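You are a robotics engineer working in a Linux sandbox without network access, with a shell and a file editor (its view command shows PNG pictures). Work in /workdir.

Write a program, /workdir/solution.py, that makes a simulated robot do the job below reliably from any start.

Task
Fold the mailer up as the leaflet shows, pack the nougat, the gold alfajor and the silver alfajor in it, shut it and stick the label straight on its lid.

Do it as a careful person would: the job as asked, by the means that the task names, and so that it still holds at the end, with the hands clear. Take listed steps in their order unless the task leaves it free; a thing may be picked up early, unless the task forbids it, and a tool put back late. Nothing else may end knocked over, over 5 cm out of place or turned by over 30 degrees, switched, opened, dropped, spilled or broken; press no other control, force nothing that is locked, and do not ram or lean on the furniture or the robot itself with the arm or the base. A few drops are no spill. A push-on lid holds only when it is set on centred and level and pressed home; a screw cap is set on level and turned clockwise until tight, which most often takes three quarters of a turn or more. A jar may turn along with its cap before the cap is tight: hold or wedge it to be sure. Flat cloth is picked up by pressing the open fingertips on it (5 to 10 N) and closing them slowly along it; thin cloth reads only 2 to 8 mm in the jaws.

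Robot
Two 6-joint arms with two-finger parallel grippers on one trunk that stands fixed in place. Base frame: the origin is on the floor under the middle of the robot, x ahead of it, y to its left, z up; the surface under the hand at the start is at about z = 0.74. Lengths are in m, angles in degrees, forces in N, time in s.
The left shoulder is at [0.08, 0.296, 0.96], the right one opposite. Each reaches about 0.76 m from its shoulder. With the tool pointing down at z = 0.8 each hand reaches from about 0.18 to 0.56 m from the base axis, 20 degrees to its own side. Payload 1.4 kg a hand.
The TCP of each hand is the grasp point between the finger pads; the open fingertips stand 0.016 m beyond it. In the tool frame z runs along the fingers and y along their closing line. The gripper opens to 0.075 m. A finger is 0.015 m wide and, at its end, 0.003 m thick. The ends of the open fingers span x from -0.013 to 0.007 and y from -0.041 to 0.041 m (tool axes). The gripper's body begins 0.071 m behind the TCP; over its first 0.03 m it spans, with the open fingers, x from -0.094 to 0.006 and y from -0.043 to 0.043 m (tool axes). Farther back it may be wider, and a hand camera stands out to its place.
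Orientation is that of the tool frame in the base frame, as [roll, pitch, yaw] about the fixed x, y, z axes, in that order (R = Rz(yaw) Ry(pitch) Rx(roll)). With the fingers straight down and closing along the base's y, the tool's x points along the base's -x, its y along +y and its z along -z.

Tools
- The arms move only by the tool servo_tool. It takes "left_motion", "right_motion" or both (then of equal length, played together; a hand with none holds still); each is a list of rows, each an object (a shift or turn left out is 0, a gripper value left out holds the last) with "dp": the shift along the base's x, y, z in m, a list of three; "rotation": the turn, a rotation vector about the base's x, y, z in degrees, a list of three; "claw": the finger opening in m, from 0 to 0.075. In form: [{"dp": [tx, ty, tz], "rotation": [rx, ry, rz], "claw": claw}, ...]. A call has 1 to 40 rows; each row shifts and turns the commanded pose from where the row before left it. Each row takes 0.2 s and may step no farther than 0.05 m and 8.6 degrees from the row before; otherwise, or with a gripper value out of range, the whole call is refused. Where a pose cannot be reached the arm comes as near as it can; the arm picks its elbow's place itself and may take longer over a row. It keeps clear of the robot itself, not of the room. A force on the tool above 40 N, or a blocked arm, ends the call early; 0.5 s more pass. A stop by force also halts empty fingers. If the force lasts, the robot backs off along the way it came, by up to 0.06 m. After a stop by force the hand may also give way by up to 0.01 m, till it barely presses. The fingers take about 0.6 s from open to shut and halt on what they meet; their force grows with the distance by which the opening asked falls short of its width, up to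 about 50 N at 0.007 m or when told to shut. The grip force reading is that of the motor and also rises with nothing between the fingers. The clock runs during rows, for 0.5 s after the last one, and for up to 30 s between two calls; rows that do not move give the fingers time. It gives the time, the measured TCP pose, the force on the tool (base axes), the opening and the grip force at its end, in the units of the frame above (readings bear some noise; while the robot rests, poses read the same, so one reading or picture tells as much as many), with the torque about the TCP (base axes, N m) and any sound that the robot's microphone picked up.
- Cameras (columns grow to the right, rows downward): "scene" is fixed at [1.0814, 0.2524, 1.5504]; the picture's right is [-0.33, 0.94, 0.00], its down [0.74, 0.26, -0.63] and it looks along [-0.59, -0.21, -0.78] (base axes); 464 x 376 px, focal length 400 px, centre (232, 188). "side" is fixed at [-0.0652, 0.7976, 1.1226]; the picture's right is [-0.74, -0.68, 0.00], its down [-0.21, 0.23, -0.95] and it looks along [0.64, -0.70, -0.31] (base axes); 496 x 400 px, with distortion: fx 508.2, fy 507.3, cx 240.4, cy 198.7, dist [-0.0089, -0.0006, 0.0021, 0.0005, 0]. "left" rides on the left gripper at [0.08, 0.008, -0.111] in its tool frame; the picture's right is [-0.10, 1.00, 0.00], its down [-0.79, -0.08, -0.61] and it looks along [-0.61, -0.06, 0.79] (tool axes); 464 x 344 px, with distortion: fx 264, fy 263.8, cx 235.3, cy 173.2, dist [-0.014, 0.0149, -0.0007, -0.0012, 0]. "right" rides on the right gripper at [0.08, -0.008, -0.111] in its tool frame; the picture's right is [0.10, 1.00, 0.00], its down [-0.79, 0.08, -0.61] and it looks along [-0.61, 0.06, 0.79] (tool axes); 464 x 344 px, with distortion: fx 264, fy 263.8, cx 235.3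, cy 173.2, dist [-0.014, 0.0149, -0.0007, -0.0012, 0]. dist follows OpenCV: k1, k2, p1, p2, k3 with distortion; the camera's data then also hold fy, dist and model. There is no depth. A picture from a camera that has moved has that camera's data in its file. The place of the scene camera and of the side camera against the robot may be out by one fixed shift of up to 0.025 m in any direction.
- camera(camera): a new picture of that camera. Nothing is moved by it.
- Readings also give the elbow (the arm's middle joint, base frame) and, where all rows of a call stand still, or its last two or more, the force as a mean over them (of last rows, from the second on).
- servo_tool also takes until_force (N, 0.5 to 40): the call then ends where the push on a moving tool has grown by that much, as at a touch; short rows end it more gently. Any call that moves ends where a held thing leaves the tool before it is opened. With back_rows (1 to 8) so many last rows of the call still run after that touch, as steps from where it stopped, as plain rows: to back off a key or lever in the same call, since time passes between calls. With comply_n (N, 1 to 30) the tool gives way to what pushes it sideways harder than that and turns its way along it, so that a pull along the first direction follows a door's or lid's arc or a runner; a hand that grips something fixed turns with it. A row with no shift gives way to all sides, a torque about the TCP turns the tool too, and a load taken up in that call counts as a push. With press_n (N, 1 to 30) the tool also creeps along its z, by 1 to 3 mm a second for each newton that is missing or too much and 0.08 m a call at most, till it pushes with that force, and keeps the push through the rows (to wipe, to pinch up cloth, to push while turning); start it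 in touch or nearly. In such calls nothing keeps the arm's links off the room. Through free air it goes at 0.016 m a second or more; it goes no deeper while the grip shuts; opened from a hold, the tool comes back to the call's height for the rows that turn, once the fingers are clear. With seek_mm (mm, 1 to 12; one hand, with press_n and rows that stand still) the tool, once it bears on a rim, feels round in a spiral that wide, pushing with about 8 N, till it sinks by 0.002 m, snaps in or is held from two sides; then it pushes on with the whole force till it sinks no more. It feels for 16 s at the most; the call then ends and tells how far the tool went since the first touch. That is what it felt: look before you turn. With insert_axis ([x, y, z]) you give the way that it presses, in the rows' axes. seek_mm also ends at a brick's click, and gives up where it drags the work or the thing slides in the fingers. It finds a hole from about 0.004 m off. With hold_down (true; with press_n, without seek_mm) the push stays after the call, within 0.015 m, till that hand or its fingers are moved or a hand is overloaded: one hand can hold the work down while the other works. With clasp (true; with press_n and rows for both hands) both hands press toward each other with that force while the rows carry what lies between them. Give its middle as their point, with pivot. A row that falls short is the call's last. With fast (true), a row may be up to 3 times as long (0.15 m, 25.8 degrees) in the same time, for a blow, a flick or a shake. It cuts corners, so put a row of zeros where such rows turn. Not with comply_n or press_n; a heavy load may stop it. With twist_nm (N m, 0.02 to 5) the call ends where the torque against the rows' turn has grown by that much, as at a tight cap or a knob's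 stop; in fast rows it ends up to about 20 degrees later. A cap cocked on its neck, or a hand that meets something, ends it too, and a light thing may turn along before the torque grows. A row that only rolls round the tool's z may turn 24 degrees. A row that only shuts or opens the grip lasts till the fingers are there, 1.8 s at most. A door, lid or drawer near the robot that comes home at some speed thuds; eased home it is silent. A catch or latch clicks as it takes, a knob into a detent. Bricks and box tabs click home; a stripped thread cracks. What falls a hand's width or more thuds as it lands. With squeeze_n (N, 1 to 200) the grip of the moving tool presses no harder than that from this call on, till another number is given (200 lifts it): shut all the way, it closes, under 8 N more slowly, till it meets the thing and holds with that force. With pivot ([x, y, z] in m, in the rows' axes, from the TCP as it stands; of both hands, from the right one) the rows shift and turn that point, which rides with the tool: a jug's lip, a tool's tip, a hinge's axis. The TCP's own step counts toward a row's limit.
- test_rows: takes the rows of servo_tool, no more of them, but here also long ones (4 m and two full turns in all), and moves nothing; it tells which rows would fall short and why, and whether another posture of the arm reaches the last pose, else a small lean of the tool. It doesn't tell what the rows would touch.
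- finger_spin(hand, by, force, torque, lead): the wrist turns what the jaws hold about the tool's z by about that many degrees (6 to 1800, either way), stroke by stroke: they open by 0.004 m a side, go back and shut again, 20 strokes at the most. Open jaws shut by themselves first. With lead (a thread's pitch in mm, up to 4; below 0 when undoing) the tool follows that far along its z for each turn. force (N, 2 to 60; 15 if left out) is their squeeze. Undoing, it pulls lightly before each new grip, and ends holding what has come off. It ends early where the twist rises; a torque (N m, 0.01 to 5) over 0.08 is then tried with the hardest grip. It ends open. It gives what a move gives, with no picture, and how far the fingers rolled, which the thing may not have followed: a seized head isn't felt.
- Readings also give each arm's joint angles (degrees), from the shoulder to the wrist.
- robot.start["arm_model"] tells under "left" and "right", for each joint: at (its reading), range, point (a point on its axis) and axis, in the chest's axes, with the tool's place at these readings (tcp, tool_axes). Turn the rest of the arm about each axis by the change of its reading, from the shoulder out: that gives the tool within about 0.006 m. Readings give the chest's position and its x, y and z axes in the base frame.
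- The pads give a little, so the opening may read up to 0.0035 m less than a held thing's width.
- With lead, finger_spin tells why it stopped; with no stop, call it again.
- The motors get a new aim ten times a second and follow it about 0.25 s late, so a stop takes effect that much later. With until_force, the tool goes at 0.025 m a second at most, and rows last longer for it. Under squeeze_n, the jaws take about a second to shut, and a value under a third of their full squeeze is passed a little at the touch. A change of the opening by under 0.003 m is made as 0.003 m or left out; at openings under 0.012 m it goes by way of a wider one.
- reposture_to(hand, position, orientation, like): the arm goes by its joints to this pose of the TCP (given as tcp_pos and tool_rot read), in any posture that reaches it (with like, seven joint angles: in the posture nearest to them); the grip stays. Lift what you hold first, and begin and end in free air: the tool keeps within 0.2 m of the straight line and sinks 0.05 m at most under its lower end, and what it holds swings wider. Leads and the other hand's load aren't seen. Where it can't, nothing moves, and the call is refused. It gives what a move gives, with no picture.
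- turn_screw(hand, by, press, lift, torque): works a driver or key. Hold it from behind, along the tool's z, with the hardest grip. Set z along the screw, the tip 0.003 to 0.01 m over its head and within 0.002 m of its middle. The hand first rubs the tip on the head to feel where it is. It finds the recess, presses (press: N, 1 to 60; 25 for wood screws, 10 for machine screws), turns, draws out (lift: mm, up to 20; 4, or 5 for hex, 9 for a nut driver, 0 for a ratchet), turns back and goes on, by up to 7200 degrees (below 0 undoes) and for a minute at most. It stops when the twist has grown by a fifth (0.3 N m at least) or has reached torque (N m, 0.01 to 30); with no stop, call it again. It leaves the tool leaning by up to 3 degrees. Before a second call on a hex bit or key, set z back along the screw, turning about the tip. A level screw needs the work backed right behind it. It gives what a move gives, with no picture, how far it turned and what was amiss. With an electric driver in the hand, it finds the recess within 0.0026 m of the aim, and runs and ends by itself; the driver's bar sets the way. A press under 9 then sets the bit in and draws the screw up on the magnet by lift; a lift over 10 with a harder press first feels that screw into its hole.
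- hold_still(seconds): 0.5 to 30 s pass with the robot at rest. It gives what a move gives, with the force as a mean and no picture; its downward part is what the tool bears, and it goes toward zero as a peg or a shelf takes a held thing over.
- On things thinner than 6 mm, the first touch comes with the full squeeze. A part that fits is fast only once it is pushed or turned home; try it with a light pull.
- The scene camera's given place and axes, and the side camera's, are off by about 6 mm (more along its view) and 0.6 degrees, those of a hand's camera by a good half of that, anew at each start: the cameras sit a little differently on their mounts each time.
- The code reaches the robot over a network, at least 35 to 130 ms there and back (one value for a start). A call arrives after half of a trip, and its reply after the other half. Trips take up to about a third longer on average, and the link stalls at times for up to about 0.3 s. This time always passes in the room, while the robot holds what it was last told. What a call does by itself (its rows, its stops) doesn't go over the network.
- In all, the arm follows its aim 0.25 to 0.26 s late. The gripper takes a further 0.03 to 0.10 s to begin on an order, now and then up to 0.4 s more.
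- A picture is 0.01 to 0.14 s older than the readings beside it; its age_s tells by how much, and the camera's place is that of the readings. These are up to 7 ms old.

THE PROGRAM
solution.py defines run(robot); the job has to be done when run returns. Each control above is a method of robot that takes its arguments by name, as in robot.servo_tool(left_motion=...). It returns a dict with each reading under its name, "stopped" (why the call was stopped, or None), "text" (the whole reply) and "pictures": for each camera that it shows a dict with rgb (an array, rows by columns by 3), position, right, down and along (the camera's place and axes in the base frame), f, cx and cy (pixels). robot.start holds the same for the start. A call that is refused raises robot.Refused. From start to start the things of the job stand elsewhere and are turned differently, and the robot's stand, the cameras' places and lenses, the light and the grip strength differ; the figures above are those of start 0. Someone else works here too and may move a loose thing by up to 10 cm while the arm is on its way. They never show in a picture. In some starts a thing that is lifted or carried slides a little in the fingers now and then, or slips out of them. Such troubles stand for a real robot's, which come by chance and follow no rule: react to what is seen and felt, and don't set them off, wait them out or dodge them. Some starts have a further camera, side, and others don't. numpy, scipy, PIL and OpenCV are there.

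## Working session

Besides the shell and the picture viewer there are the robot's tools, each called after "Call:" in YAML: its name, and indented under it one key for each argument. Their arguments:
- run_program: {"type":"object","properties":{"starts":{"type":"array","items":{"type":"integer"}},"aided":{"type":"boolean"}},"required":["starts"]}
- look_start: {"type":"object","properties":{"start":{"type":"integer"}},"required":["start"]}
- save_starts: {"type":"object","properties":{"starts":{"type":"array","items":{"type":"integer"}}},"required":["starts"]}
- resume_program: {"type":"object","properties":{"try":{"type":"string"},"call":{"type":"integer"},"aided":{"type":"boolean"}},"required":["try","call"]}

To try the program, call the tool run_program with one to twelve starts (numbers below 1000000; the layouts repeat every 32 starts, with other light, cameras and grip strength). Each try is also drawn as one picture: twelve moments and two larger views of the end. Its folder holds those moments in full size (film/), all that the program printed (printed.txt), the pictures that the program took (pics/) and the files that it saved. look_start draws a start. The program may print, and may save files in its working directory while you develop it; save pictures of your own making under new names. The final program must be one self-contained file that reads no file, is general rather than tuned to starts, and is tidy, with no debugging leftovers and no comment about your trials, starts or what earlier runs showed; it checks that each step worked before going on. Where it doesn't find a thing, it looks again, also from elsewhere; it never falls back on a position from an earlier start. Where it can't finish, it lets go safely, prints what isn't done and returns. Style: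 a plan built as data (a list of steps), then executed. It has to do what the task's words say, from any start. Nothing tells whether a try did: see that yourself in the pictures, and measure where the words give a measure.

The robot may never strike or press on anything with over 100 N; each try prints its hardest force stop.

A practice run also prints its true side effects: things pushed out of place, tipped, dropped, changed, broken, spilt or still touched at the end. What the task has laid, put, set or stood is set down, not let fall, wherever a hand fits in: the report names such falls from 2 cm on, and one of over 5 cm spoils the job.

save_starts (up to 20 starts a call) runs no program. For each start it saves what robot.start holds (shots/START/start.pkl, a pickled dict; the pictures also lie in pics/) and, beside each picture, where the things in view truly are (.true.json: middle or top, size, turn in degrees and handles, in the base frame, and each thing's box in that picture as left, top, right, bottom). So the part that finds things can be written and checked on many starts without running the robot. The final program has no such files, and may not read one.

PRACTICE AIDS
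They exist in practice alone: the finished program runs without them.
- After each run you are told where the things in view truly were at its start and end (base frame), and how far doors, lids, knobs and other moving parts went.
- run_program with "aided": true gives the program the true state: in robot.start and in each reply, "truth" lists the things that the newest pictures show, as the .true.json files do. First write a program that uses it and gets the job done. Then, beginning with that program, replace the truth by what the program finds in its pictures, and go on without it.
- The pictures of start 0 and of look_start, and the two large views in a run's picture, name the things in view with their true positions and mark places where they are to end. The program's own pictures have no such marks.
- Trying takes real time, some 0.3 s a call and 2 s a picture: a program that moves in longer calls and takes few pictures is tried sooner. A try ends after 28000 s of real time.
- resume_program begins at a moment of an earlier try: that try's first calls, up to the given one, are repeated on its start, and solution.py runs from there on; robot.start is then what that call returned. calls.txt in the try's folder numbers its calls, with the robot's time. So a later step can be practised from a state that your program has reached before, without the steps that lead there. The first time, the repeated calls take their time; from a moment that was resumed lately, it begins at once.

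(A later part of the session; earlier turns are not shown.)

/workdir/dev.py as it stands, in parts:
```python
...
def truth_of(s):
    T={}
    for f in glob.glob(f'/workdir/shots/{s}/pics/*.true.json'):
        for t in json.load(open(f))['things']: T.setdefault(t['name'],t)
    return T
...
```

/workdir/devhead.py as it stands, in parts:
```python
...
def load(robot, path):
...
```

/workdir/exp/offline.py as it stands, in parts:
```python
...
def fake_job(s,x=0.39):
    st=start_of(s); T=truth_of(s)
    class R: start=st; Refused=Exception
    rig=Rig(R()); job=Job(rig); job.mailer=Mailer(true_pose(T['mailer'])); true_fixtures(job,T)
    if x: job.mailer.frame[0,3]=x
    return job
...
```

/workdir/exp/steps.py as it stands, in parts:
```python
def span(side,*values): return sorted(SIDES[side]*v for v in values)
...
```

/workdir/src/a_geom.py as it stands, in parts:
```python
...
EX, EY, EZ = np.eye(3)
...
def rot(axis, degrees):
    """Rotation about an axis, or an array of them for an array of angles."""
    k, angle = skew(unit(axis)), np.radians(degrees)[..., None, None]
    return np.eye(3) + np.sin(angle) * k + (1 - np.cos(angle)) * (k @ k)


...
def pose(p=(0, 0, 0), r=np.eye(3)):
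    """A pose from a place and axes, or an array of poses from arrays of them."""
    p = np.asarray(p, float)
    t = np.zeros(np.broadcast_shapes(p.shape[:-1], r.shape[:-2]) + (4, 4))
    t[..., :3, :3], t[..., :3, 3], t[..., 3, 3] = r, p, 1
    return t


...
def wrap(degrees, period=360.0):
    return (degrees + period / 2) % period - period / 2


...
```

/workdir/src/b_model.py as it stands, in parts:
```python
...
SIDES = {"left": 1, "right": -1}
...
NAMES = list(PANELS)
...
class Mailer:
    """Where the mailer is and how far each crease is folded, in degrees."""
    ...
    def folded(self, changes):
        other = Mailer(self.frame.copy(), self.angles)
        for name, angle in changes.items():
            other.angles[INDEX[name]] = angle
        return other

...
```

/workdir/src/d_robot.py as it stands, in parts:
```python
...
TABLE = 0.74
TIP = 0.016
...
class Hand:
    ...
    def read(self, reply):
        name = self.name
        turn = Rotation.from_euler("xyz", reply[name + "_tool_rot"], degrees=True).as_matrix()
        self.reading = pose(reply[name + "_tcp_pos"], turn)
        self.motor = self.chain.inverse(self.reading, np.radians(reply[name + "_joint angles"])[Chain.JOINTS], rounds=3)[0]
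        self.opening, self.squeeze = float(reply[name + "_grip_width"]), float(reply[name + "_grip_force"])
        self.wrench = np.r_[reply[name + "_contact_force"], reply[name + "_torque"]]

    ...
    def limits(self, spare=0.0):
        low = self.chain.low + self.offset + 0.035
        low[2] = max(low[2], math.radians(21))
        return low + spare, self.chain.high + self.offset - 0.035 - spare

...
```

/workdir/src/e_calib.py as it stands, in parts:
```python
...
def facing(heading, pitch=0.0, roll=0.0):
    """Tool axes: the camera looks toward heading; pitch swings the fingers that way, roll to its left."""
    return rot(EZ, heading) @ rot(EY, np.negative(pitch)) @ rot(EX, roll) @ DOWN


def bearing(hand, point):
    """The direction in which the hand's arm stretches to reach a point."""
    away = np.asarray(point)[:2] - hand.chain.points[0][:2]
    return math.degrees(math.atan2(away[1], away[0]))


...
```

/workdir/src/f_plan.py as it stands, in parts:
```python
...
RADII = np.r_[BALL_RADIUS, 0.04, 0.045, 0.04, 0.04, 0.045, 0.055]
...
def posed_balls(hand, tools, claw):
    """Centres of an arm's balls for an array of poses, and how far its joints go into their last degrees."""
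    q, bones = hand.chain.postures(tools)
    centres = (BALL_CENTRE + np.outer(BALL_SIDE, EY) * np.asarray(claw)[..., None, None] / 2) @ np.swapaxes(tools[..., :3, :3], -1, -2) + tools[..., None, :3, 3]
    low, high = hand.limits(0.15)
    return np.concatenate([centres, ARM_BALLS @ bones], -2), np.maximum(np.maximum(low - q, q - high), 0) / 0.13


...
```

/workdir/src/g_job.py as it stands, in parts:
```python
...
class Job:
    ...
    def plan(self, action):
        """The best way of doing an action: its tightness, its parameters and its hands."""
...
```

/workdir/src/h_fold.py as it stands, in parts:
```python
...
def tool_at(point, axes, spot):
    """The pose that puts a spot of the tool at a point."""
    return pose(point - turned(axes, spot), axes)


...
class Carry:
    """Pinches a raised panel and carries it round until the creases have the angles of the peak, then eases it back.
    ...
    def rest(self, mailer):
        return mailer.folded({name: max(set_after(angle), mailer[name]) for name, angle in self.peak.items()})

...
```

```bash
cd /workdir; cat src/c_vision.py; cat dev.py; ls runs | tail -8; ls runs/052_start14 runs/052_start14/film
```

```text
# ---------------------------------------------------------------- pictures

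def box_corners(xs, ys, zs):
    return [(x, y, z) for x in xs for y in ys for z in zs]


# A finger's cross sections in the tool frame: z, least x, greatest x, thickness.
FINGER_SECTIONS = [(0.016, -0.007, 0.007, 0.003), (-0.011, -0.028, 0.007, 0.007), (-0.045, -0.056, 0.008, 0.020),
                   (-0.064, -0.098, 0.008, 0.024), (-0.080, -0.098, 0.008, 0.024)]


def gripper_pieces(opening):
    """Convex pieces of a gripper in its tool frame; the last two are the camera and its boom."""
    pieces = []
    for s in (1, -1):
        rings = [box_corners((back, front), (s * opening / 2, s * (opening / 2 + thick)), (z,))
                 for z, back, front, thick in FINGER_SECTIONS]
        pieces += [a + b for a, b in zip(rings, rings[1:])]
    pieces.append(box_corners((-0.096, 0.007), (-0.043, 0.043), (-0.071, -0.098)))
    pieces.append(box_corners((-0.096, -0.014), (-0.030, 0.030), (-0.098, -0.200)))
    pieces.append(box_corners((-0.014, 0.085), (-0.013, 0.013), (-0.118, -0.138)))
    pieces.append(box_corners((0.078, 0.112), (-0.022, 0.022), (-0.102, -0.136)))
    return [np.array(p) for p in pieces]


def sample(image, xy):
    """Bilinear samples of an image at an array (rows, columns, 2) of pixel places."""
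    return cv2.remap(image, xy.astype(np.float32), None, cv2.INTER_LINEAR, borderMode=cv2.BORDER_REPLICATE)


class View:
    """A picture with the camera's pose, how uncertain that pose is, and what the robot hides in it."""

    def __init__(self, picture):
        self.rgb = picture["rgb"].astype(np.float32)
        self.height, self.width = self.rgb.shape[:2]
        self.focal = vec(picture["f"], picture.get("fy", picture["f"]))
        self.centre = vec(picture["cx"], picture["cy"])
        self.dist = np.array(picture.get("dist", np.zeros(5)), float)
        u, _, vt = np.linalg.svd(np.array([picture["right"], picture["down"], picture["along"]]).T)
        self.given = pose(picture["position"], u @ vt)
        self.expect(self.given, np.diag([0.015] * 3 + [0.012] * 3) ** 2)
        smooth = cv2.GaussianBlur(self.rgb, (0, 0), 0.7)
        self.green = np.log((smooth[..., 1] + 8) / (smooth[..., 0] + 8))
        self.card_green = 0.53
        self.hidden = np.zeros((self.height, self.width), np.uint8)

    def expect(self, camera, covariance):
        self.prior, self.pose, self.covariance = camera, camera.copy(), covariance

    @property
    def teal(self):
        """About 1 on the card, 0 on grey things and below 0 on wood."""
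        return 1 + (self.green - np.float32(self.card_green)) / np.float32(0.5)

    def project(self, points):
        """Pixel places and depths."""
        local = (np.atleast_2d(points) - self.pose[:3, 3]) @ self.pose[:3, :3]
        depth = local[:, 2]
        x, y = np.clip(local[:, :2] / np.maximum(depth, 1e-3)[:, None], -3, 3).T
        k1, k2, p1, p2, k3 = self.dist
        r2 = np.minimum(x * x + y * y, 2.0)
        radial = 1 + r2 * (k1 + r2 * (k2 + r2 * k3))
        bent = np.c_[x * radial + 2 * p1 * x * y + p2 * (r2 + 2 * x * x), y * radial + p1 * (r2 + 2 * y * y) + 2 * p2 * x * y]
        return bent * self.focal + self.centre, depth

    def rays(self, pixels):
        """Directions in the base frame, of depth 1."""
        matrix = np.array([[self.focal[0], 0, self.centre[0]], [0, self.focal[1], self.centre[1]], [0, 0, 1]])
        flat = cv2.undistortPoints(np.asarray(pixels, float).reshape(-1, 1, 2), matrix, self.dist).reshape(-1, 2)
        return np.c_[flat, np.ones(len(flat))] @ self.pose[:3, :3].T

    def on_level(self, pixels, z):
        rays = self.rays(pixels)
        return self.pose[:3, 3] + rays * ((z - self.pose[2, 3]) / rays[:, 2])[:, None]

    def within(self, pixels, border=0):
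        return (pixels >= border).all(-1) & (pixels <= vec(self.width, self.height) - 1 - border).all(-1)

    def hide(self, corners, margin):
        """Marks what a convex body covers."""
        pixels, depth = self.project(corners)
        if depth.max() < 0.02:
            return
        near = depth > 0.01
        hull = cv2.convexHull(np.round(pixels[near]).astype(np.int32))
        cv2.fillConvexPoly(self.hidden, hull, 1)
        cv2.polylines(self.hidden, [hull], True, 1, int(np.clip(2 * margin * self.focal[0] / depth[near].mean(), 1, 80)))

    def steepness(self, points, normals):
        """How fast a pixel moves along its normal when the point moves."""
        local = (points - self.pose[:3, 3]) @ self.pose[:3, :3]
        n = normals * self.focal
        inner = np.c_[n, -(n * local[:, :2]).sum(1) / local[:, 2]] / local[:, 2:]
        return inner @ self.pose[:3, :3].T


def outline_in(view, poses):
    """The part of the mailer's silhouette that the view should show: panel, point, pixel and its outward normal."""
    turned = poses[EDGE_OWNER, :3, :3]
    points = np.einsum("nij,nj->ni", turned, EDGE_POINT) + poses[EDGE_OWNER, :3, 3]
    outward, face = np.einsum("nij,nj->ni", turned, EDGE_NORMAL), turned[:, :, 2]
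    eye = view.pose[:3, 3]
    sight = points - eye
    across = np.cross(np.cross(face, outward), sight)
    across *= (np.sign((across * outward).sum(1)) / (np.linalg.norm(across, axis=1) + 1e-12))[:, None]
    points = points + face * (np.sign((across * face).sum(1)) * CARD / 2)[:, None]
    pixels, depth = view.project(points)
    keep = view.within(pixels, 4) & (depth > 0.03)
    owner, points, pixels, depth, across, outward, face = (
        a[keep] for a in (EDGE_OWNER, points, pixels, depth, across, outward, face))
    pixel_size = (depth / view.focal[0])[:, None]
    along = view.project(points + np.cross(face, outward) * 1e-3)[0] - pixels
    normals = np.c_[-along[:, 1], along[:, 0]]
    length = np.linalg.norm(along, axis=1)
    normals /= (length + 1e-9)[:, None]
    normals *= np.sign(((view.project(points + across * 1e-3)[0] - pixels) * normals).sum(1))[:, None]
    weight = np.minimum(length * pixel_size[:, 0] / 1e-3, 1) * np.minimum(0.004 / pixel_size[:, 0] / 3, 1)
    count = len(points)
    met = cast(poses, eye, np.vstack([points + across * pixel_size * k for k in (0.7, 3.0)]))[0]
    free = (met[:count] < 0) & (met[count:] < 0) & (weight > 0.05)
    return tuple(a[free] for a in (owner, points, pixels, normals, weight))


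def find_rims(view, pixels, normals, reach):
    """How far along each normal the card really ends, and where such an end was found."""
    steps = np.arange(-reach - 3, reach + 3.01, 0.5)
    places = pixels[:, None] + steps[None, :, None] * normals[:, None]
    teal = sample(view.teal, places)
    unseen = (sample(view.hidden, places) > 0) | ~view.within(places)
    n = len(steps) - 12
    part = lambda a, k: a[:, 6 + k:6 + k + n]
    ends = (part(teal, 0) > 0.3) & (part(teal, 1) <= 0.3) & (part(teal, 5) < 0.25)
    ends &= np.maximum(part(teal, -3), part(teal, -6)) > 0.55
    ends &= ~(part(unseen, -4) | part(unseen, 0) | part(unseen, 5))
    distance = np.where(ends, np.abs(steps[6:6 + n]), np.inf)
    rows, best = np.arange(len(pixels)), distance.argmin(1)
    found = np.isfinite(distance[rows, best])
    window = best[:, None] + np.arange(13)
    colours = sample(view.rgb, places[rows[:, None], window])
    inside, outside = colours[:, 1], colours[:, 12]
    change = outside - inside
    share = ((colours - inside[:, None]) * change[:, None]).sum(2) / ((change * change).sum(1)[:, None] + 1)
    last = 11 - np.argmax(share[:, 11::-1] < 0.5, axis=1)
    a, b = share[rows, last], share[rows, last + 1]
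    offset = steps[best + last] + 0.5 * np.clip((0.5 - a) / (b - a + 1e-6), 0, 1)
    seen = ~unseen[:, len(steps) // 2 - 4:len(steps) // 2 + 6].any(1)
    return offset, found, seen


class Fit:
    """Moves a guess of the mailer and the cameras' poses until the outlines agree with the pictures."""

    def __init__(self, views, guess, shift=0.0, turn=0.0, slack=None):
        self.views, self.guess = views, guess
        self.mailer = guess.folded({})
        spread = np.zeros(len(NAMES))
        for name, degrees in (slack or {}).items():
            spread[INDEX[name]] = math.radians(degrees)
        self.spread = np.maximum(np.r_[shift, shift, math.radians(turn), spread[1:]], 1e-6)
        self.size = len(self.spread)
        self.covariance, self.agreement, self.support = None, [], np.zeros(len(NAMES))

    def drift(self):
        """How far the estimate has moved from the guess."""
        moved = gap(self.guess.frame, self.mailer.frame)
        return np.concatenate([moved[[0, 1, 5]], np.radians(self.mailer.angles - self.guess.angles)[1:]]
                              + [gap(v.prior, v.pose) for v in self.views])

    def step(self, reach):
        poses = self.mailer.poses()
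        total = self.size + 6 * len(self.views)
        prior = np.zeros((total, total))
        prior[:self.size, :self.size] = np.diag(self.spread ** -2)
        pivots = np.einsum("nij,nj->ni", poses[:, :3, :3], CREASE_POINT) + poses[:, :3, 3]
        axes = np.einsum("nij,nj->ni", poses[:, :3, :3], CREASE_AXIS)
        blocks, misses, weights = [np.zeros((0, total))], [np.zeros(0)], [np.zeros(0)]
        self.agreement, self.support = [], np.zeros(len(NAMES))
        for k, view in enumerate(self.views):
            own = slice(self.size + 6 * k, self.size + 6 * k + 6)
            prior[own, own] = np.linalg.inv(view.covariance)
            owner, points, pixels, normals, weight = outline_in(view, poses)
            if not len(points):
                self.agreement.append((0, 0))
                continue
            offset, found, seen = find_rims(view, pixels, normals, reach)
            close = found & (np.abs(offset) < 1.5)
            self.agreement.append((int(close.sum()), int((seen | close).sum())))
            np.add.at(self.support, owner[close], 1)
            owner, points, normals = owner[found], points[found], normals[found]
            g = view.steepness(points, normals)
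            rows = np.zeros((len(g), total))
            rows[:, :2] = g[:, :2]
            rows[:, 2] = np.cross(points - self.mailer.frame[:3, 3], g)[:, 2]
            lever = np.cross(axes[None], points[:, None] - pivots[None])
            rows[:, 3:self.size] = ((lever * g[:, None]).sum(2) * CARRIED[owner])[:, 1:]
            rows[:, own] = -np.c_[g, np.cross(points - view.pose[:3, 3], g)]
            blocks.append(rows)
            misses.append(offset[found])
            weights.append(weight[found])
        rows, miss, weight = np.vstack(blocks), np.concatenate(misses), np.concatenate(weights)
        scale, drift, change = max(0.7, reach / 4), self.drift(), np.zeros(total)
        for _ in range(3):
            robust = weight / (1 + ((miss - rows @ change) / scale) ** 2) / (2 * scale) ** 2
            normal = rows.T @ (rows * robust[:, None]) + prior
            change = np.linalg.solve(normal, rows.T @ (robust * miss) - prior @ drift)
        self.covariance = np.linalg.inv(normal)
        self.mailer.frame = nudge(self.mailer.frame, vec(change[0], change[1], 0, 0, 0, change[2]))
        self.mailer.angles[1:] += np.degrees(change[3:self.size])
        for k, view in enumerate(self.views):
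            view.pose = nudge(view.pose, change[self.size + 6 * k:self.size + 6 * k + 6])

    def run(self, reach=24):
        for r in (40, 40, 32, 24, 24, 16, 16, 12, 8, 8, 5, 5, 3, 3, 3):
            if r <= reach:
                self.step(r)
        return self

    def doubt(self, name):
        """Standard deviation of a crease's angle, in degrees."""
        return math.degrees(math.sqrt(self.covariance[2 + INDEX[name], 2 + INDEX[name]]))


def mismatch(views, mailer):
    """The area in m2 in which the views and the mailer's shape disagree on whether there is card."""
    area, poses = 0.0, mailer.poses()
    for view in views:
        drawn = np.zeros((view.height, view.width), np.uint8)
        for panel, outline in zip(poses, OUTLINES):
            pixels, depth = view.project(apply(panel, outline))
            if depth.min() > 0.02:
                cv2.fillPoly(drawn, [np.round(pixels * 4).astype(np.int32)], 1, shift=2)
        teal, seen = view.teal, view.hidden == 0
        wrong = (seen & (drawn > 0) & (teal < 0.15)).sum() + (seen & (drawn == 0) & (teal > 0.6)).sum()
        area += wrong * (np.linalg.norm(view.pose[:3, 3] - mailer.frame[:3, 3]) / view.focal[0]) ** 2
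    return area


FINGER_CONTOUR = np.array([(0.008, 0.0236, -0.055), (0.0066, 0.007, -0.0112), (0.0067, 0.0022, 0.0146),
                           (0.0067, -0.0004, 0.0146), (-0.0068, -0.0003, 0.0146), (-0.056, 0.0018, -0.045)])


def mount_from_fingers(views, nominal, opening):
    """The camera's true pose in the tool frame, from where its own fingers show in these views."""
    points, tangents = [], []
    for s in (1, -1):
        corners = FINGER_CONTOUR * (1, s, 1) + (0, s * opening / 2, 0)
        for a, b, count in zip(corners, corners[1:], (12, 8, 3, 5, 12)):
            points += [a + (b - a) * (k + 0.5) / count for k in range(count)]
            tangents += [unit(b - a)] * count
    points, tangents = np.array(points), np.array(tangents)
    slopes = [[cv2.Sobel(np.log(v.rgb + 8), cv2.CV_32F, *d) for d in ((1, 0), (0, 1))] for v in views]
    lens = copy.copy(views[0])
    spread = vec(0.0022, 0.0022, 0.004, 0.003, 0.003, 0.003)

    def pixels(x, at=points):
        lens.pose = nominal @ pose(x[:3], rot_exp(x[3:]))
        return lens.project(at)[0]

    def contrast(places, normals):
        return sum(np.sqrt(np.linalg.norm(sample(gx, places) * normals[..., :1] + sample(gy, places) * normals[..., 1:], axis=2))
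                   for gx, gy in slopes)

    x = np.zeros(6)
    start = pixels(x)
    along = pixels(x, points + tangents * 1e-4) - start
    normals = np.c_[-along[:, 1], along[:, 0]] / np.linalg.norm(along, axis=1)[:, None]
    shifts = np.stack(np.meshgrid(*[np.arange(-20, 21.0)] * 2), -1).reshape(-1, 2)
    goal = np.vstack([start[part] + shifts[contrast(start[part] + shifts[:, None], normals[None, part]).sum(1).argmax()]
                      for part in (slice(0, 40), slice(40, 80))])
    x = least_squares(lambda x: np.r_[(pixels(x) - goal).ravel() / 4, x / spread], x).x
    for reach in (3, 2, 2):
        steps = np.arange(-reach, reach + 0.01, 0.25)
        now = pixels(x)
        strength = contrast(now[:, None] + steps[None, :, None] * normals[:, None], normals[:, None]) ** 2
        weight = np.maximum(strength - 0.6 * strength.max(1, keepdims=True), 0)
        weight *= np.abs(steps - steps[strength.argmax(1)][:, None]) < 1.6
        goal = now + normals * ((weight * steps).sum(1) / (weight.sum(1) + 1e-9))[:, None]
        x = least_squares(lambda x: np.r_[((pixels(x) - goal) * normals).sum(1) / 0.5, x / spread], x, loss="soft_l1").x
    return nominal @ pose(x[:3], rot_exp(x[3:]))


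def card_colour(view):
    """The greenest colour that covers a good part of the view, which is the card's; None if there is none."""
    red, green, blue = view.rgb.transpose(2, 0, 1)
    likely = (green > 60) & (view.green > 0.33) & (blue < 1.3 * green) & (blue > 0.7 * green) & (view.hidden == 0)
    likely = cv2.erode(likely.astype(np.uint8), np.ones((5, 5), np.uint8)) > 0
    return float(np.percentile(view.green[likely], 55)) if likely.sum() > 800 else None


def find_blank(views, level):
    """A rough frame of the flat blank, by laying its shape over the table as the views show it."""
    cell = 0.005
    xs, ys = np.arange(-0.15, 1.15, cell), np.arange(-0.75, 0.85, cell)
    grid = np.stack(list(np.meshgrid(xs, ys, indexing="ij")) + [np.full((len(xs), len(ys)), level)], -1).reshape(-1, 3)
    votes = np.zeros((len(xs), len(ys)), np.float32)
    for view in views:
        pixels, depth = view.project(grid)
        pixels = pixels.reshape(len(xs), len(ys), 2)
        teal = sample(view.teal, pixels)
        seen = view.within(pixels) & (depth.reshape(teal.shape) > 0.05) & (sample(view.hidden, pixels) == 0)
        votes += seen * ((teal > 0.6) * 1.0 - (teal < -0.1) * 1.0).astype(np.float32)
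    half = 62
    offsets = np.stack(np.meshgrid(*[np.arange(-half, half + 1) * cell] * 2, indexing="ij"), -1)
    best = (-np.inf, None)
    for yaw in range(-180, 180, 3):
        shape = (sample((PANEL_MAP >= 0).astype(np.float32), (offsets @ rot(EZ, yaw)[:2, :2] - MAP_ORIGIN) / MAP_STEP))
        shape = 1.5 * shape - 0.5 * cv2.dilate(shape, np.ones((11, 11), np.uint8))
        _, score, _, (j, i) = cv2.minMaxLoc(cv2.matchTemplate(votes, shape, cv2.TM_CCORR))
        if score > best[0]:
            best = (score, pose((xs[i + half], ys[j + half], level), rot(EZ, yaw)))
    return best[1] if best[0] * cell ** 2 > 0.03 else None
import pickle,json,glob,os,sys,time
for f in sorted(glob.glob('/workdir/src/*.py')): exec(compile(open(f).read(),f,'exec'))
exec(open('/workdir/devhead.py').read())
def truth_of(s):
    T={}
    for f in glob.glob(f'/workdir/shots/{s}/pics/*.true.json'):
        for t in json.load(open(f))['things']: T.setdefault(t['name'],t)
    return T
def start_of(s): return pickle.load(open(f'/workdir/shots/{s}/start.pkl','rb'))
def true_frame(m): return pose([*m['centre'][:2],0.7415],rot(EZ,m['yaw']+90))
def overlay(view,mailer,scale=2,flip=False):
    img=cv2.resize(view.rgb.astype('u1'),None,fx=scale,fy=scale,interpolation=cv2.INTER_CUBIC)
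    hid=cv2.resize(view.hidden,None,fx=scale,fy=scale); cs,_=cv2.findContours(hid,cv2.RETR_LIST,cv2.CHAIN_APPROX_NONE); cv2.drawContours(img,cs,-1,(90,90,255),1)
    if mailer is not None:
        poses=mailer.poses(); P=np.einsum("nij,nj->ni",poses[EDGE_OWNER,:3,:3],EDGE_POINT)+poses[EDGE_OWNER,:3,3]
        f,r=cast(poses,view.pose[:3,3],P); uv,z=view.project(P); vis=(r>1-0.005/np.maximum(z,.01))&(z>0.02)
        for u in uv[vis]: cv2.circle(img,tuple(np.round((u+.5)*scale-.5).astype(int)),0,(255,255,0),-1)
        o,pts,px,n,w=outline_in(view,poses)
        if len(px):
            off,found,seen=find_rims(view,px,n,3)
            for u,f in zip(px,found&(abs(off)<1.5)): cv2.circle(img,tuple(np.round((u+.5)*scale-.5).astype(int)),1,(0,255,0) if f else (255,0,0),-1)
    return np.ascontiguousarray(img[::-1,::-1]) if flip else img
def tile(imgs,path,cols=2,labels=None):
    h=max(i.shape[0] for i in imgs); w=max(i.shape[1] for i in imgs); W=np.zeros((h*((len(imgs)+cols-1)//cols),w*cols,3),'u1')
    for k,i in enumerate(imgs):
        W[h*(k//cols):h*(k//cols)+i.shape[0],w*(k%cols):w*(k%cols)+i.shape[1]]=i
        if labels: cv2.putText(W,str(labels[k]),(w*(k%cols)+3,h*(k//cols)+14),0,0.5,(255,255,0))
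    cv2.imwrite(path,W[...,::-1])
045_start14
046_start14
047_start14
048_start14
049_start14
050_start14
051_start14
052_start14
runs/052_start14:
calls.txt
film
film.png
pics
printed.txt
solution.py
state_17.pkl
state_18.pkl
state_rl.pkl

runs/052_start14/film:
00_584s.png
01_617s.png
02_617s.png
03_650s.png
04_662s.png
05_662s.png
06_698s.png
07_698s.png
08_722s.png
09_728s.png
10_728s.png
11_728s.png
```

View /workdir/start0/pics/000_scene.png

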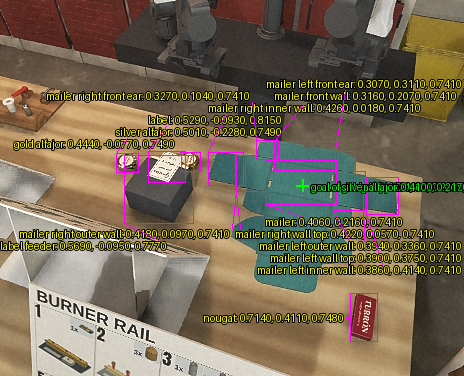

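View /workdir/runs/052_start14/film.png

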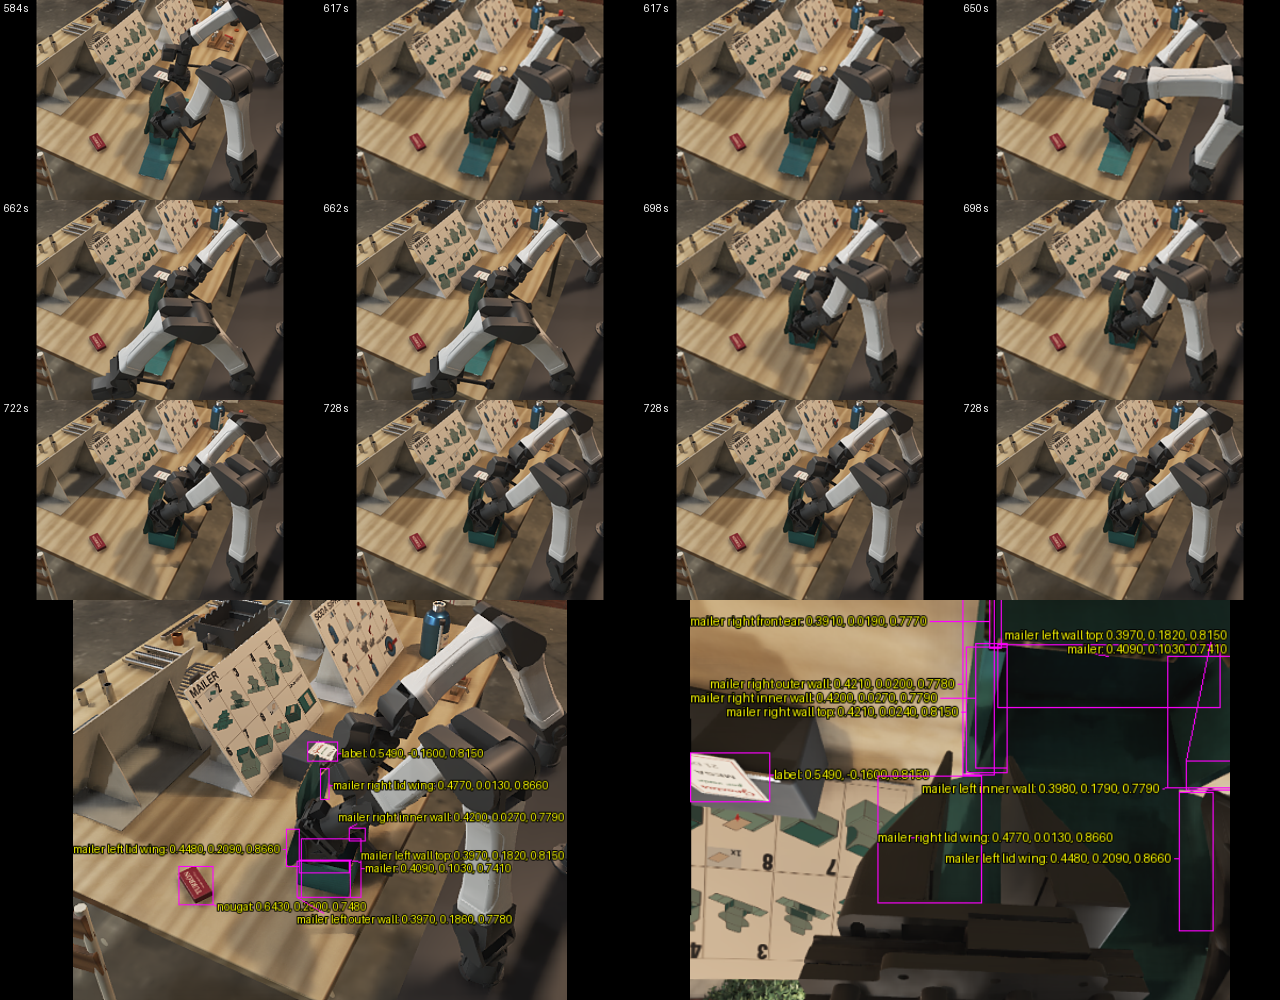

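```bash
cd /workdir; ls v | head -50; python3 - <<'E'
import json,glob
T={}
for f in glob.glob('shots/14/pics/*.true.json'):
    d=json.load(open(f))
    for t in d['things']: T.setdefault(t['name'],t)
    print([k for k in d if k!='things'])
for k,t in T.items():
    if not k.startswith('mailer ') or 'inside' in k or 'lid' in k or 'flap' in k: print(t)
E
```

```text
a.png
b.png
c.png
cal.png
d.png
g.png
m0.png
m1.png
rect.npy
['time_s']
['time_s']
['time_s']
['time_s']
{'name': 'mailer', 'centre': [0.456, 0.097, 0.741], 'size': [0.166, 0.108, 0.003], 'yaw': -85.0, 'tilt': 0, 'foot_top_z': [0.74, 0.743], 'box': [153, 192, 229, 233]}
{'name': 'nougat', 'centre': [0.643, 0.29, 0.748], 'size': [0.085, 0.04, 0.016], 'yaw': -30.0, 'tilt': 0, 'foot_top_z': [0.74, 0.756], 'box': [230, 162, 267, 175]}
{'name': 'mailer inside', 'top': [0.46, 0.097, 0.743], 'size': [0.122, 0.081], 'yaw': -85.0}
{'name': 'gold alfajor', 'centre': [0.465, -0.243, 0.749], 'size': [0.055, 0.055, 0.018], 'yaw': -52.0, 'tilt': 0, 'foot_top_z': [0.74, 0.758], 'box': [225, 285, 264, 316]}
{'name': 'silver alfajor', 'centre': [0.514, -0.333, 0.749], 'size': [0.055, 0.055, 0.018], 'yaw': 104.0, 'tilt': 0, 'foot_top_z': [0.74, 0.758], 'box': [280, 314, 324, 350]}
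{'name': 'label', 'centre': [0.549, -0.16, 0.815], 'size': [0.055, 0.085, 0.0], 'yaw': -93.0, 'tilt': 0, 'foot_top_z': [0.814, 0.816], 'box': [250, 215, 312, 237]}
{'name': 'label feeder', 'centre': [0.59, -0.163, 0.777], 'size': [0.12, 0.118, 0.075], 'yaw': -93.0, 'tilt': 0, 'foot_top_z': [0.74, 0.815], 'box': [260, 205, 355, 287]}
```

```bash
cd /workdir; cat > /tmp/reach.py <<'E'
exec(open('/workdir/exp/offline.py').read().split("if __name__")[0])
job=fake_job(14); h=job.rig.left
print(np.degrees(h.limits()[0]).round(),np.degrees(h.limits()[1]).round(), h.chain.bones, h.chain.wrist)
for name,ax in [('pitch %d'%p,facing(0,p)) for p in (0,10,20,30,35,40,45,50)]+[('flip %d'%p,facing(180,-p)) for p in (30,38)]+[('roll %d'%r,facing(-90,0,r)) for r in (40,50,55,60,65)]+[('mix %d'%r,rot(EY,-r)@facing(-70)) for r in (55,60,65)]:
    r=np.arange(0.3,0.85,0.005); P=np.c_[0.06+r,0.3+0*r,0.756+0*r]
    tools=tool_at(P,np.broadcast_to(ax,(len(r),3,3)),EZ*TIP)
    c,strain=posed_balls(h,tools,0.0)
    ok=strain.max(-1)<1; ok2=strain.max(-1)<0.3
    print(name,r[ok].max().round(3) if ok.any() else None,r[ok2].max().round(3) if ok2.any() else None,'clear',(c[0,42:54,2]-RADII[42:54]-TABLE).min().round(3))
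for s in range(32):
    T=truth_of(s); n=T['nougat']; p=np.array(n['centre']); b=bearing(h,p); m=T['mailer']
    print(s,'nougat',p[:2],'r %.3f'%np.linalg.norm(p[:2]-h.chain.points[0][:2]),'rel %.0f'%wrap(n['yaw']-b,180),'mailer',m['centre'][:2],m['yaw']+90,'label',T['label']['centre'][:2],T['label']['yaw']+90,'G',T['gold alfajor']['centre'][:2],'S',T['silver alfajor']['centre'][:2] if 'silver alfajor' in T else None)
E
python3 /tmp/reach.py
```

```text
[-146.  -86.   21.  -86.    4. -116.] [171. 116. 173.  86. 176. 116.] [0.264  0.2522 0.074 ] [-0.044  -0.     -0.1663]
pitch 0 0.485 0.485 clear 0.101
pitch 10 0.53 0.53 clear 0.101
pitch 20 0.575 0.575 clear 0.088
pitch 30 0.62 0.62 clear 0.063
pitch 35 0.64 0.64 clear 0.05
pitch 40 0.665 0.66 clear 0.036
pitch 45 0.68 0.68 clear 0.022
pitch 50 0.7 0.7 clear 0.008
flip 30 None None clear 0.046
flip 38 None None clear 0.028
roll 40 0.695 0.695 clear 0.059
roll 50 0.725 0.725 clear 0.043
roll 55 0.735 0.735 clear 0.034
roll 60 0.745 0.745 clear 0.025
roll 65 0.755 0.75 clear 0.016
mix 55 0.73 0.73 clear 0.038
mix 60 0.74 0.74 clear 0.027
mix 65 0.75 0.75 clear 0.015
0 nougat [0.714 0.411] r 0.663 rel -10 mailer [0.406, 0.216] 6.0 label [0.529, -0.093] -4.0 G [0.444, -0.077] S [0.501, -0.228]
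1 nougat [0.609 0.31 ] r 0.549 rel 85 mailer [0.401, 0.024] 14.0 label [0.516, -0.279] -2.0 G [0.584, -0.112] S [0.4, -0.254]
2 nougat [0.713 0.381] r 0.658 rel -76 mailer [0.444, 0.123] -7.0 label [0.478, -0.16] -14.0 G [0.454, -0.314] S [0.643, -0.093]
3 nougat [0.612 0.225] r 0.557 rel 9 mailer [0.443, 0.083] -13.0 label [0.574, -0.336] 7.0 G [0.45, -0.239] S [0.558, -0.463]
4 nougat [0.531 0.364] r 0.475 rel -32 mailer [0.343, 0.185] -2.0 label [0.492, -0.224] 11.0 G [0.436, -0.367] S [0.393, -0.259]
5 nougat [0.694 0.323] r 0.634 rel 84 mailer [0.375, 0.137] 6.0 label [0.455, -0.136] -19.0 G [0.313, -0.131] S [0.425, -0.28]
6 nougat [0.741 0.278] r 0.681 rel 75 mailer [0.369, 0.189] 13.0 label [0.428, -0.19] 17.0 G [0.33, -0.078] S [0.432, -0.351]
7 nougat [0.685 0.362] r 0.628 rel -21 mailer [0.474, 0.124] 6.0 label [0.508, -0.239] 14.0 G [0.366, -0.169] S [0.363, -0.276]
8 nougat [0.787 0.314] r 0.727 rel -2 mailer [0.458, 0.077] 20.0 label [0.519, -0.279] -31.0 G [0.354, -0.145] S [0.351, -0.232]
9 nougat [0.718 0.327] r 0.659 rel 24 mailer [0.46, 0.159] 8.0 label [0.545, -0.209] 10.0 G [0.607, -0.04] S [0.385, -0.311]
10 nougat [0.683 0.224] r 0.628 rel -53 mailer [0.446, 0.039] -18.0 label [0.415, -0.386] 14.0 G [0.524, -0.237] S [0.323, -0.429]
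11 nougat [0.56  0.235] r 0.504 rel 73 mailer [0.356, -0.028] 13.0 label [0.423, -0.317] 9.0 G [0.24, -0.184] S [0.288, -0.279]
12 nougat [0.664 0.409] r 0.614 rel 23 mailer [0.449, 0.216] 7.0 label [0.475, -0.126] 12.0 G [0.392, -0.115] S [0.335, -0.265]
13 nougat [0.734 0.351] r 0.676 rel 31 mailer [0.411, 0.157] 8.0 label [0.508, -0.173] 18.0 G [0.411, -0.157] S [0.381, -0.282]
14 nougat [0.643 0.29 ] r 0.583 rel -29 mailer [0.456, 0.097] 5.0 label [0.549, -0.16] -3.0 G [0.465, -0.243] S [0.514, -0.333]
15 nougat [0.775 0.18 ] r 0.725 rel -30 mailer [0.405, 0.019] 6.0 label [0.499, -0.353] 19.0 G [0.608, -0.183] S [0.307, -0.215]
16 nougat [0.719 0.182] r 0.669 rel 83 mailer [0.42, -0.027] 17.0 label [0.495, -0.312] -23.0 G [0.473, -0.493] S [0.399, -0.361]
17 nougat [0.548 0.267] r 0.489 rel 49 mailer [0.387, 0.09] -16.0 label [0.468, -0.305] -20.0 G [0.31, -0.314] S [0.337, -0.473]
18 nougat [0.745 0.296] r 0.685 rel 12 mailer [0.421, 0.19] -3.0 label [0.53, -0.087] -10.0 G [0.305, -0.105] S [0.434, -0.137]
19 nougat [0.718 0.239] r 0.661 rel 56 mailer [0.289, 0.106] 11.0 label [0.414, -0.235] 1.0 G [0.238, -0.167] S [0.351, -0.365]
20 nougat [0.761 0.306] r 0.701 rel 86 mailer [0.447, 0.111] 8.0 label [0.591, -0.221] 10.0 G [0.499, -0.255] S [0.558, -0.404]
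21 nougat [0.506 0.378] r 0.453 rel 33 mailer [0.389, 0.141] 9.0 label [0.495, -0.212] -8.0 G [0.318, -0.111] S [0.412, -0.214]
22 nougat [0.532 0.27 ] r 0.473 rel -2 mailer [0.374, 0.069] -8.0 label [0.453, -0.353] 1.0 G [0.347, -0.328] S [0.531, -0.203]
23 nougat [0.598 0.192] r 0.549 rel -65 mailer [0.327, 0.048] -3.0 label [0.36, -0.267] 19.0 G [0.266, -0.229] S [0.409, -0.44]
24 nougat [0.505 0.338] r 0.447 rel 55 mailer [0.422, 0.068] 22.0 label [0.476, -0.239] -17.0 G [0.363, -0.21] S [0.452, -0.371]
25 nougat [0.623 0.349] r 0.565 rel 0 mailer [0.445, 0.123] -13.0 label [0.536, -0.152] 1.0 G [0.339, -0.178] S [0.463, -0.38]
26 nougat [0.663 0.164] r 0.618 rel 10 mailer [0.378, -0.025] 2.0 label [0.413, -0.413] 8.0 G [0.507, -0.224] S [0.401, -0.293]
27 nougat [0.636 0.274] r 0.577 rel 76 mailer [0.429, 0.095] -10.0 label [0.478, -0.348] 19.0 G [0.37, -0.239] S [0.588, -0.135]
28 nougat [0.769 0.27 ] r 0.710 rel -35 mailer [0.431, 0.168] 5.0 label [0.414, -0.252] -10.0 G [0.335, -0.093] S [0.504, -0.117]
29 nougat [0.697 0.188] r 0.647 rel 26 mailer [0.374, 0.032] 14.0 label [0.435, -0.279] 24.0 G [0.336, -0.422] S [0.284, -0.185]
30 nougat [0.772 0.15 ] r 0.728 rel 85 mailer [0.463, -0.04] 28.0 label [0.563, -0.32] -17.0 G [0.402, -0.321] S [0.513, -0.478]
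31 nougat [0.73  0.266] r 0.671 rel 64 mailer [0.434, 0.032] 33.0 label [0.533, -0.27] 0.0 G [0.428, -0.188] S [0.538, -0.401]
```

```bash
cd /workdir; cat > /tmp/w.py <<'E'
exec(open('/workdir/exp/offline.py').read().split("if __name__")[0])
BODY={n:90 for n in NAMES[1:] if n.split()[-1] in('front','back','ear','outer','top','inner')}
def boxed(s,x,y,yaw):
    job=fake_job(s); job.mailer=Mailer(pose((x,y,0.7415),rot(EZ,yaw))).folded(BODY)
    for n in ('nougat','gold alfajor','silver alfajor'): job.fixtures.pop(n,None)
    return job
def wing(side,peak): return Carry(side+" wing",None,((0.175,0.19,0.205),span(side,0.1,0.108,0.12)),span(side,-170,-90),(0,),{side+" wing":peak},70)
for pl in ((0.38,0.03,0),(0.42,0.06,8),(0.45,0.0,0)):
    job=boxed(14,*pl); print('----',pl)
    for side in SIDES:
        a=wing(side,141); a.hand=side; job.plan(a); job.mailer=a.rest(job.mailer)
    for lid in (0,-15):
      for hand in SIDES:
        a=Carry("flap",hand,((0.265,0.275,0.285),span(hand,0.03,0.05)),span(hand,-179,-90),(0,),{"flap":115,"lid":lid},55); job.plan(a)
E
python3 /tmp/w.py
```

```text
---- (0.38, 0.03, 0)
PLAN Carry left wing ['left', -1, 0] cost 1.80 worst 0.25 2 u=0.199 v=0.117 aim=-128 call 0
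PLAN Carry right wing ['right', 1, 0] cost 3.26 worst 0.86 2 u=0.204 v=-0.114 aim=144 call 0
PLAN Carry flap ['left', 1, 0] cost 29.94 worst 3.95 2 u=0.265 v=0.05 aim=-101 call 0
  key fold ['left'] [(3.95, 3), (0.0, 0), (1.01, 21)] ['l:left wing']
PLAN Carry flap ['right', 1, 0] cost 28.30 worst 2.57 2 u=0.265 v=-0.0383 aim=90 call 0
  key fold ['right'] [(2.57, 3), (0.0, 0), (1.18, 20)] ['r:right wing']
PLAN Carry flap ['left', 1, 0] cost 9.53 worst 1.98 2 u=0.265 v=0.05 aim=-103 call 0
  key fold ['left'] [(1.98, 3), (0.0, 0), (1.06, 21)] ['l:left wing']
PLAN Carry flap ['right', 1, 0] cost 15.44 worst 2.08 2 u=0.265 v=-0.05 aim=91.9 call 0
  key fold ['right'] [(2.08, 3), (0.0, 0), (1.2, 17)] ['r:right wing']
---- (0.42, 0.06, 8)
PLAN Carry left wing ['left', -1, 0] cost 1.89 worst 0.27 2 u=0.199 v=0.114 aim=-132 call 0
PLAN Carry right wing ['right', 1, 0] cost 7.60 worst 2.10 2 u=0.194 v=-0.12 aim=140 call 0
  key fold ['right'] [(2.1, 3), (0.0, 0), (0.69, 34)] ['r:flap']
PLAN Carry flap ['left', -1, 0] cost 36.06 worst 2.82 2 u=0.265 v=0.0383 aim=-90 call 0
  key fold ['left'] [(2.82, 3), (0.0, 0), (1.18, 23)] ['l:left wing']
PLAN Carry flap ['right', 1, 0] cost 10.46 worst 1.20 2 u=0.269 v=-0.05 aim=90.5 call 0
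  key start ['right'] [(1.2, 4), (0.0, 0), (0.0, 0)] []
PLAN Carry flap ['left', 1, 0] cost 12.92 worst 2.31 2 u=0.265 v=0.05 aim=-109 call 0
  key fold ['left'] [(2.31, 3), (0.0, 0), (1.2, 21)] ['l:left wing']
PLAN Carry flap ['right', -1, 0] cost 7.12 worst 1.36 2 u=0.265 v=-0.05 aim=114 call 0
  key fold ['right'] [(0.71, 3), (0.0, 0), (1.36, 20)] ['r:right wing']
---- (0.45, 0.0, 0)
PLAN Carry left wing ['left', -1, 0] cost 3.08 worst 0.92 2 u=0.199 v=0.113 aim=-138 call 0
PLAN Carry right wing ['right', 1, 0] cost 3.09 worst 0.93 2 u=0.199 v=-0.113 aim=137 call 0
PLAN Carry flap ['left', -1, 0] cost 12.59 worst 1.18 2 u=0.265 v=0.0384 aim=-90 call 0
  key fold ['left'] [(1.02, 5), (0.0, 0), (1.18, 21)] ['l:left wing']
PLAN Carry flap ['right', 1, 0] cost 12.56 worst 1.18 2 u=0.265 v=-0.0383 aim=90 call 0
  key fold ['right'] [(1.02, 3), (0.0, 0), (1.18, 22)] ['r:right wing']
PLAN Carry flap ['left', 1, 0] cost 7.38 worst 1.30 2 u=0.265 v=0.05 aim=-112 call 0
  key fold ['left'] [(0.97, 3), (0.0, 0), (1.3, 21)] ['l:left wing']
PLAN Carry flap ['right', -1, 0] cost 7.41 worst 1.30 2 u=0.265 v=-0.05 aim=112 call 0
  key fold ['right'] [(0.97, 3), (0.0, 0), (1.3, 20)] ['r:right wing']
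```

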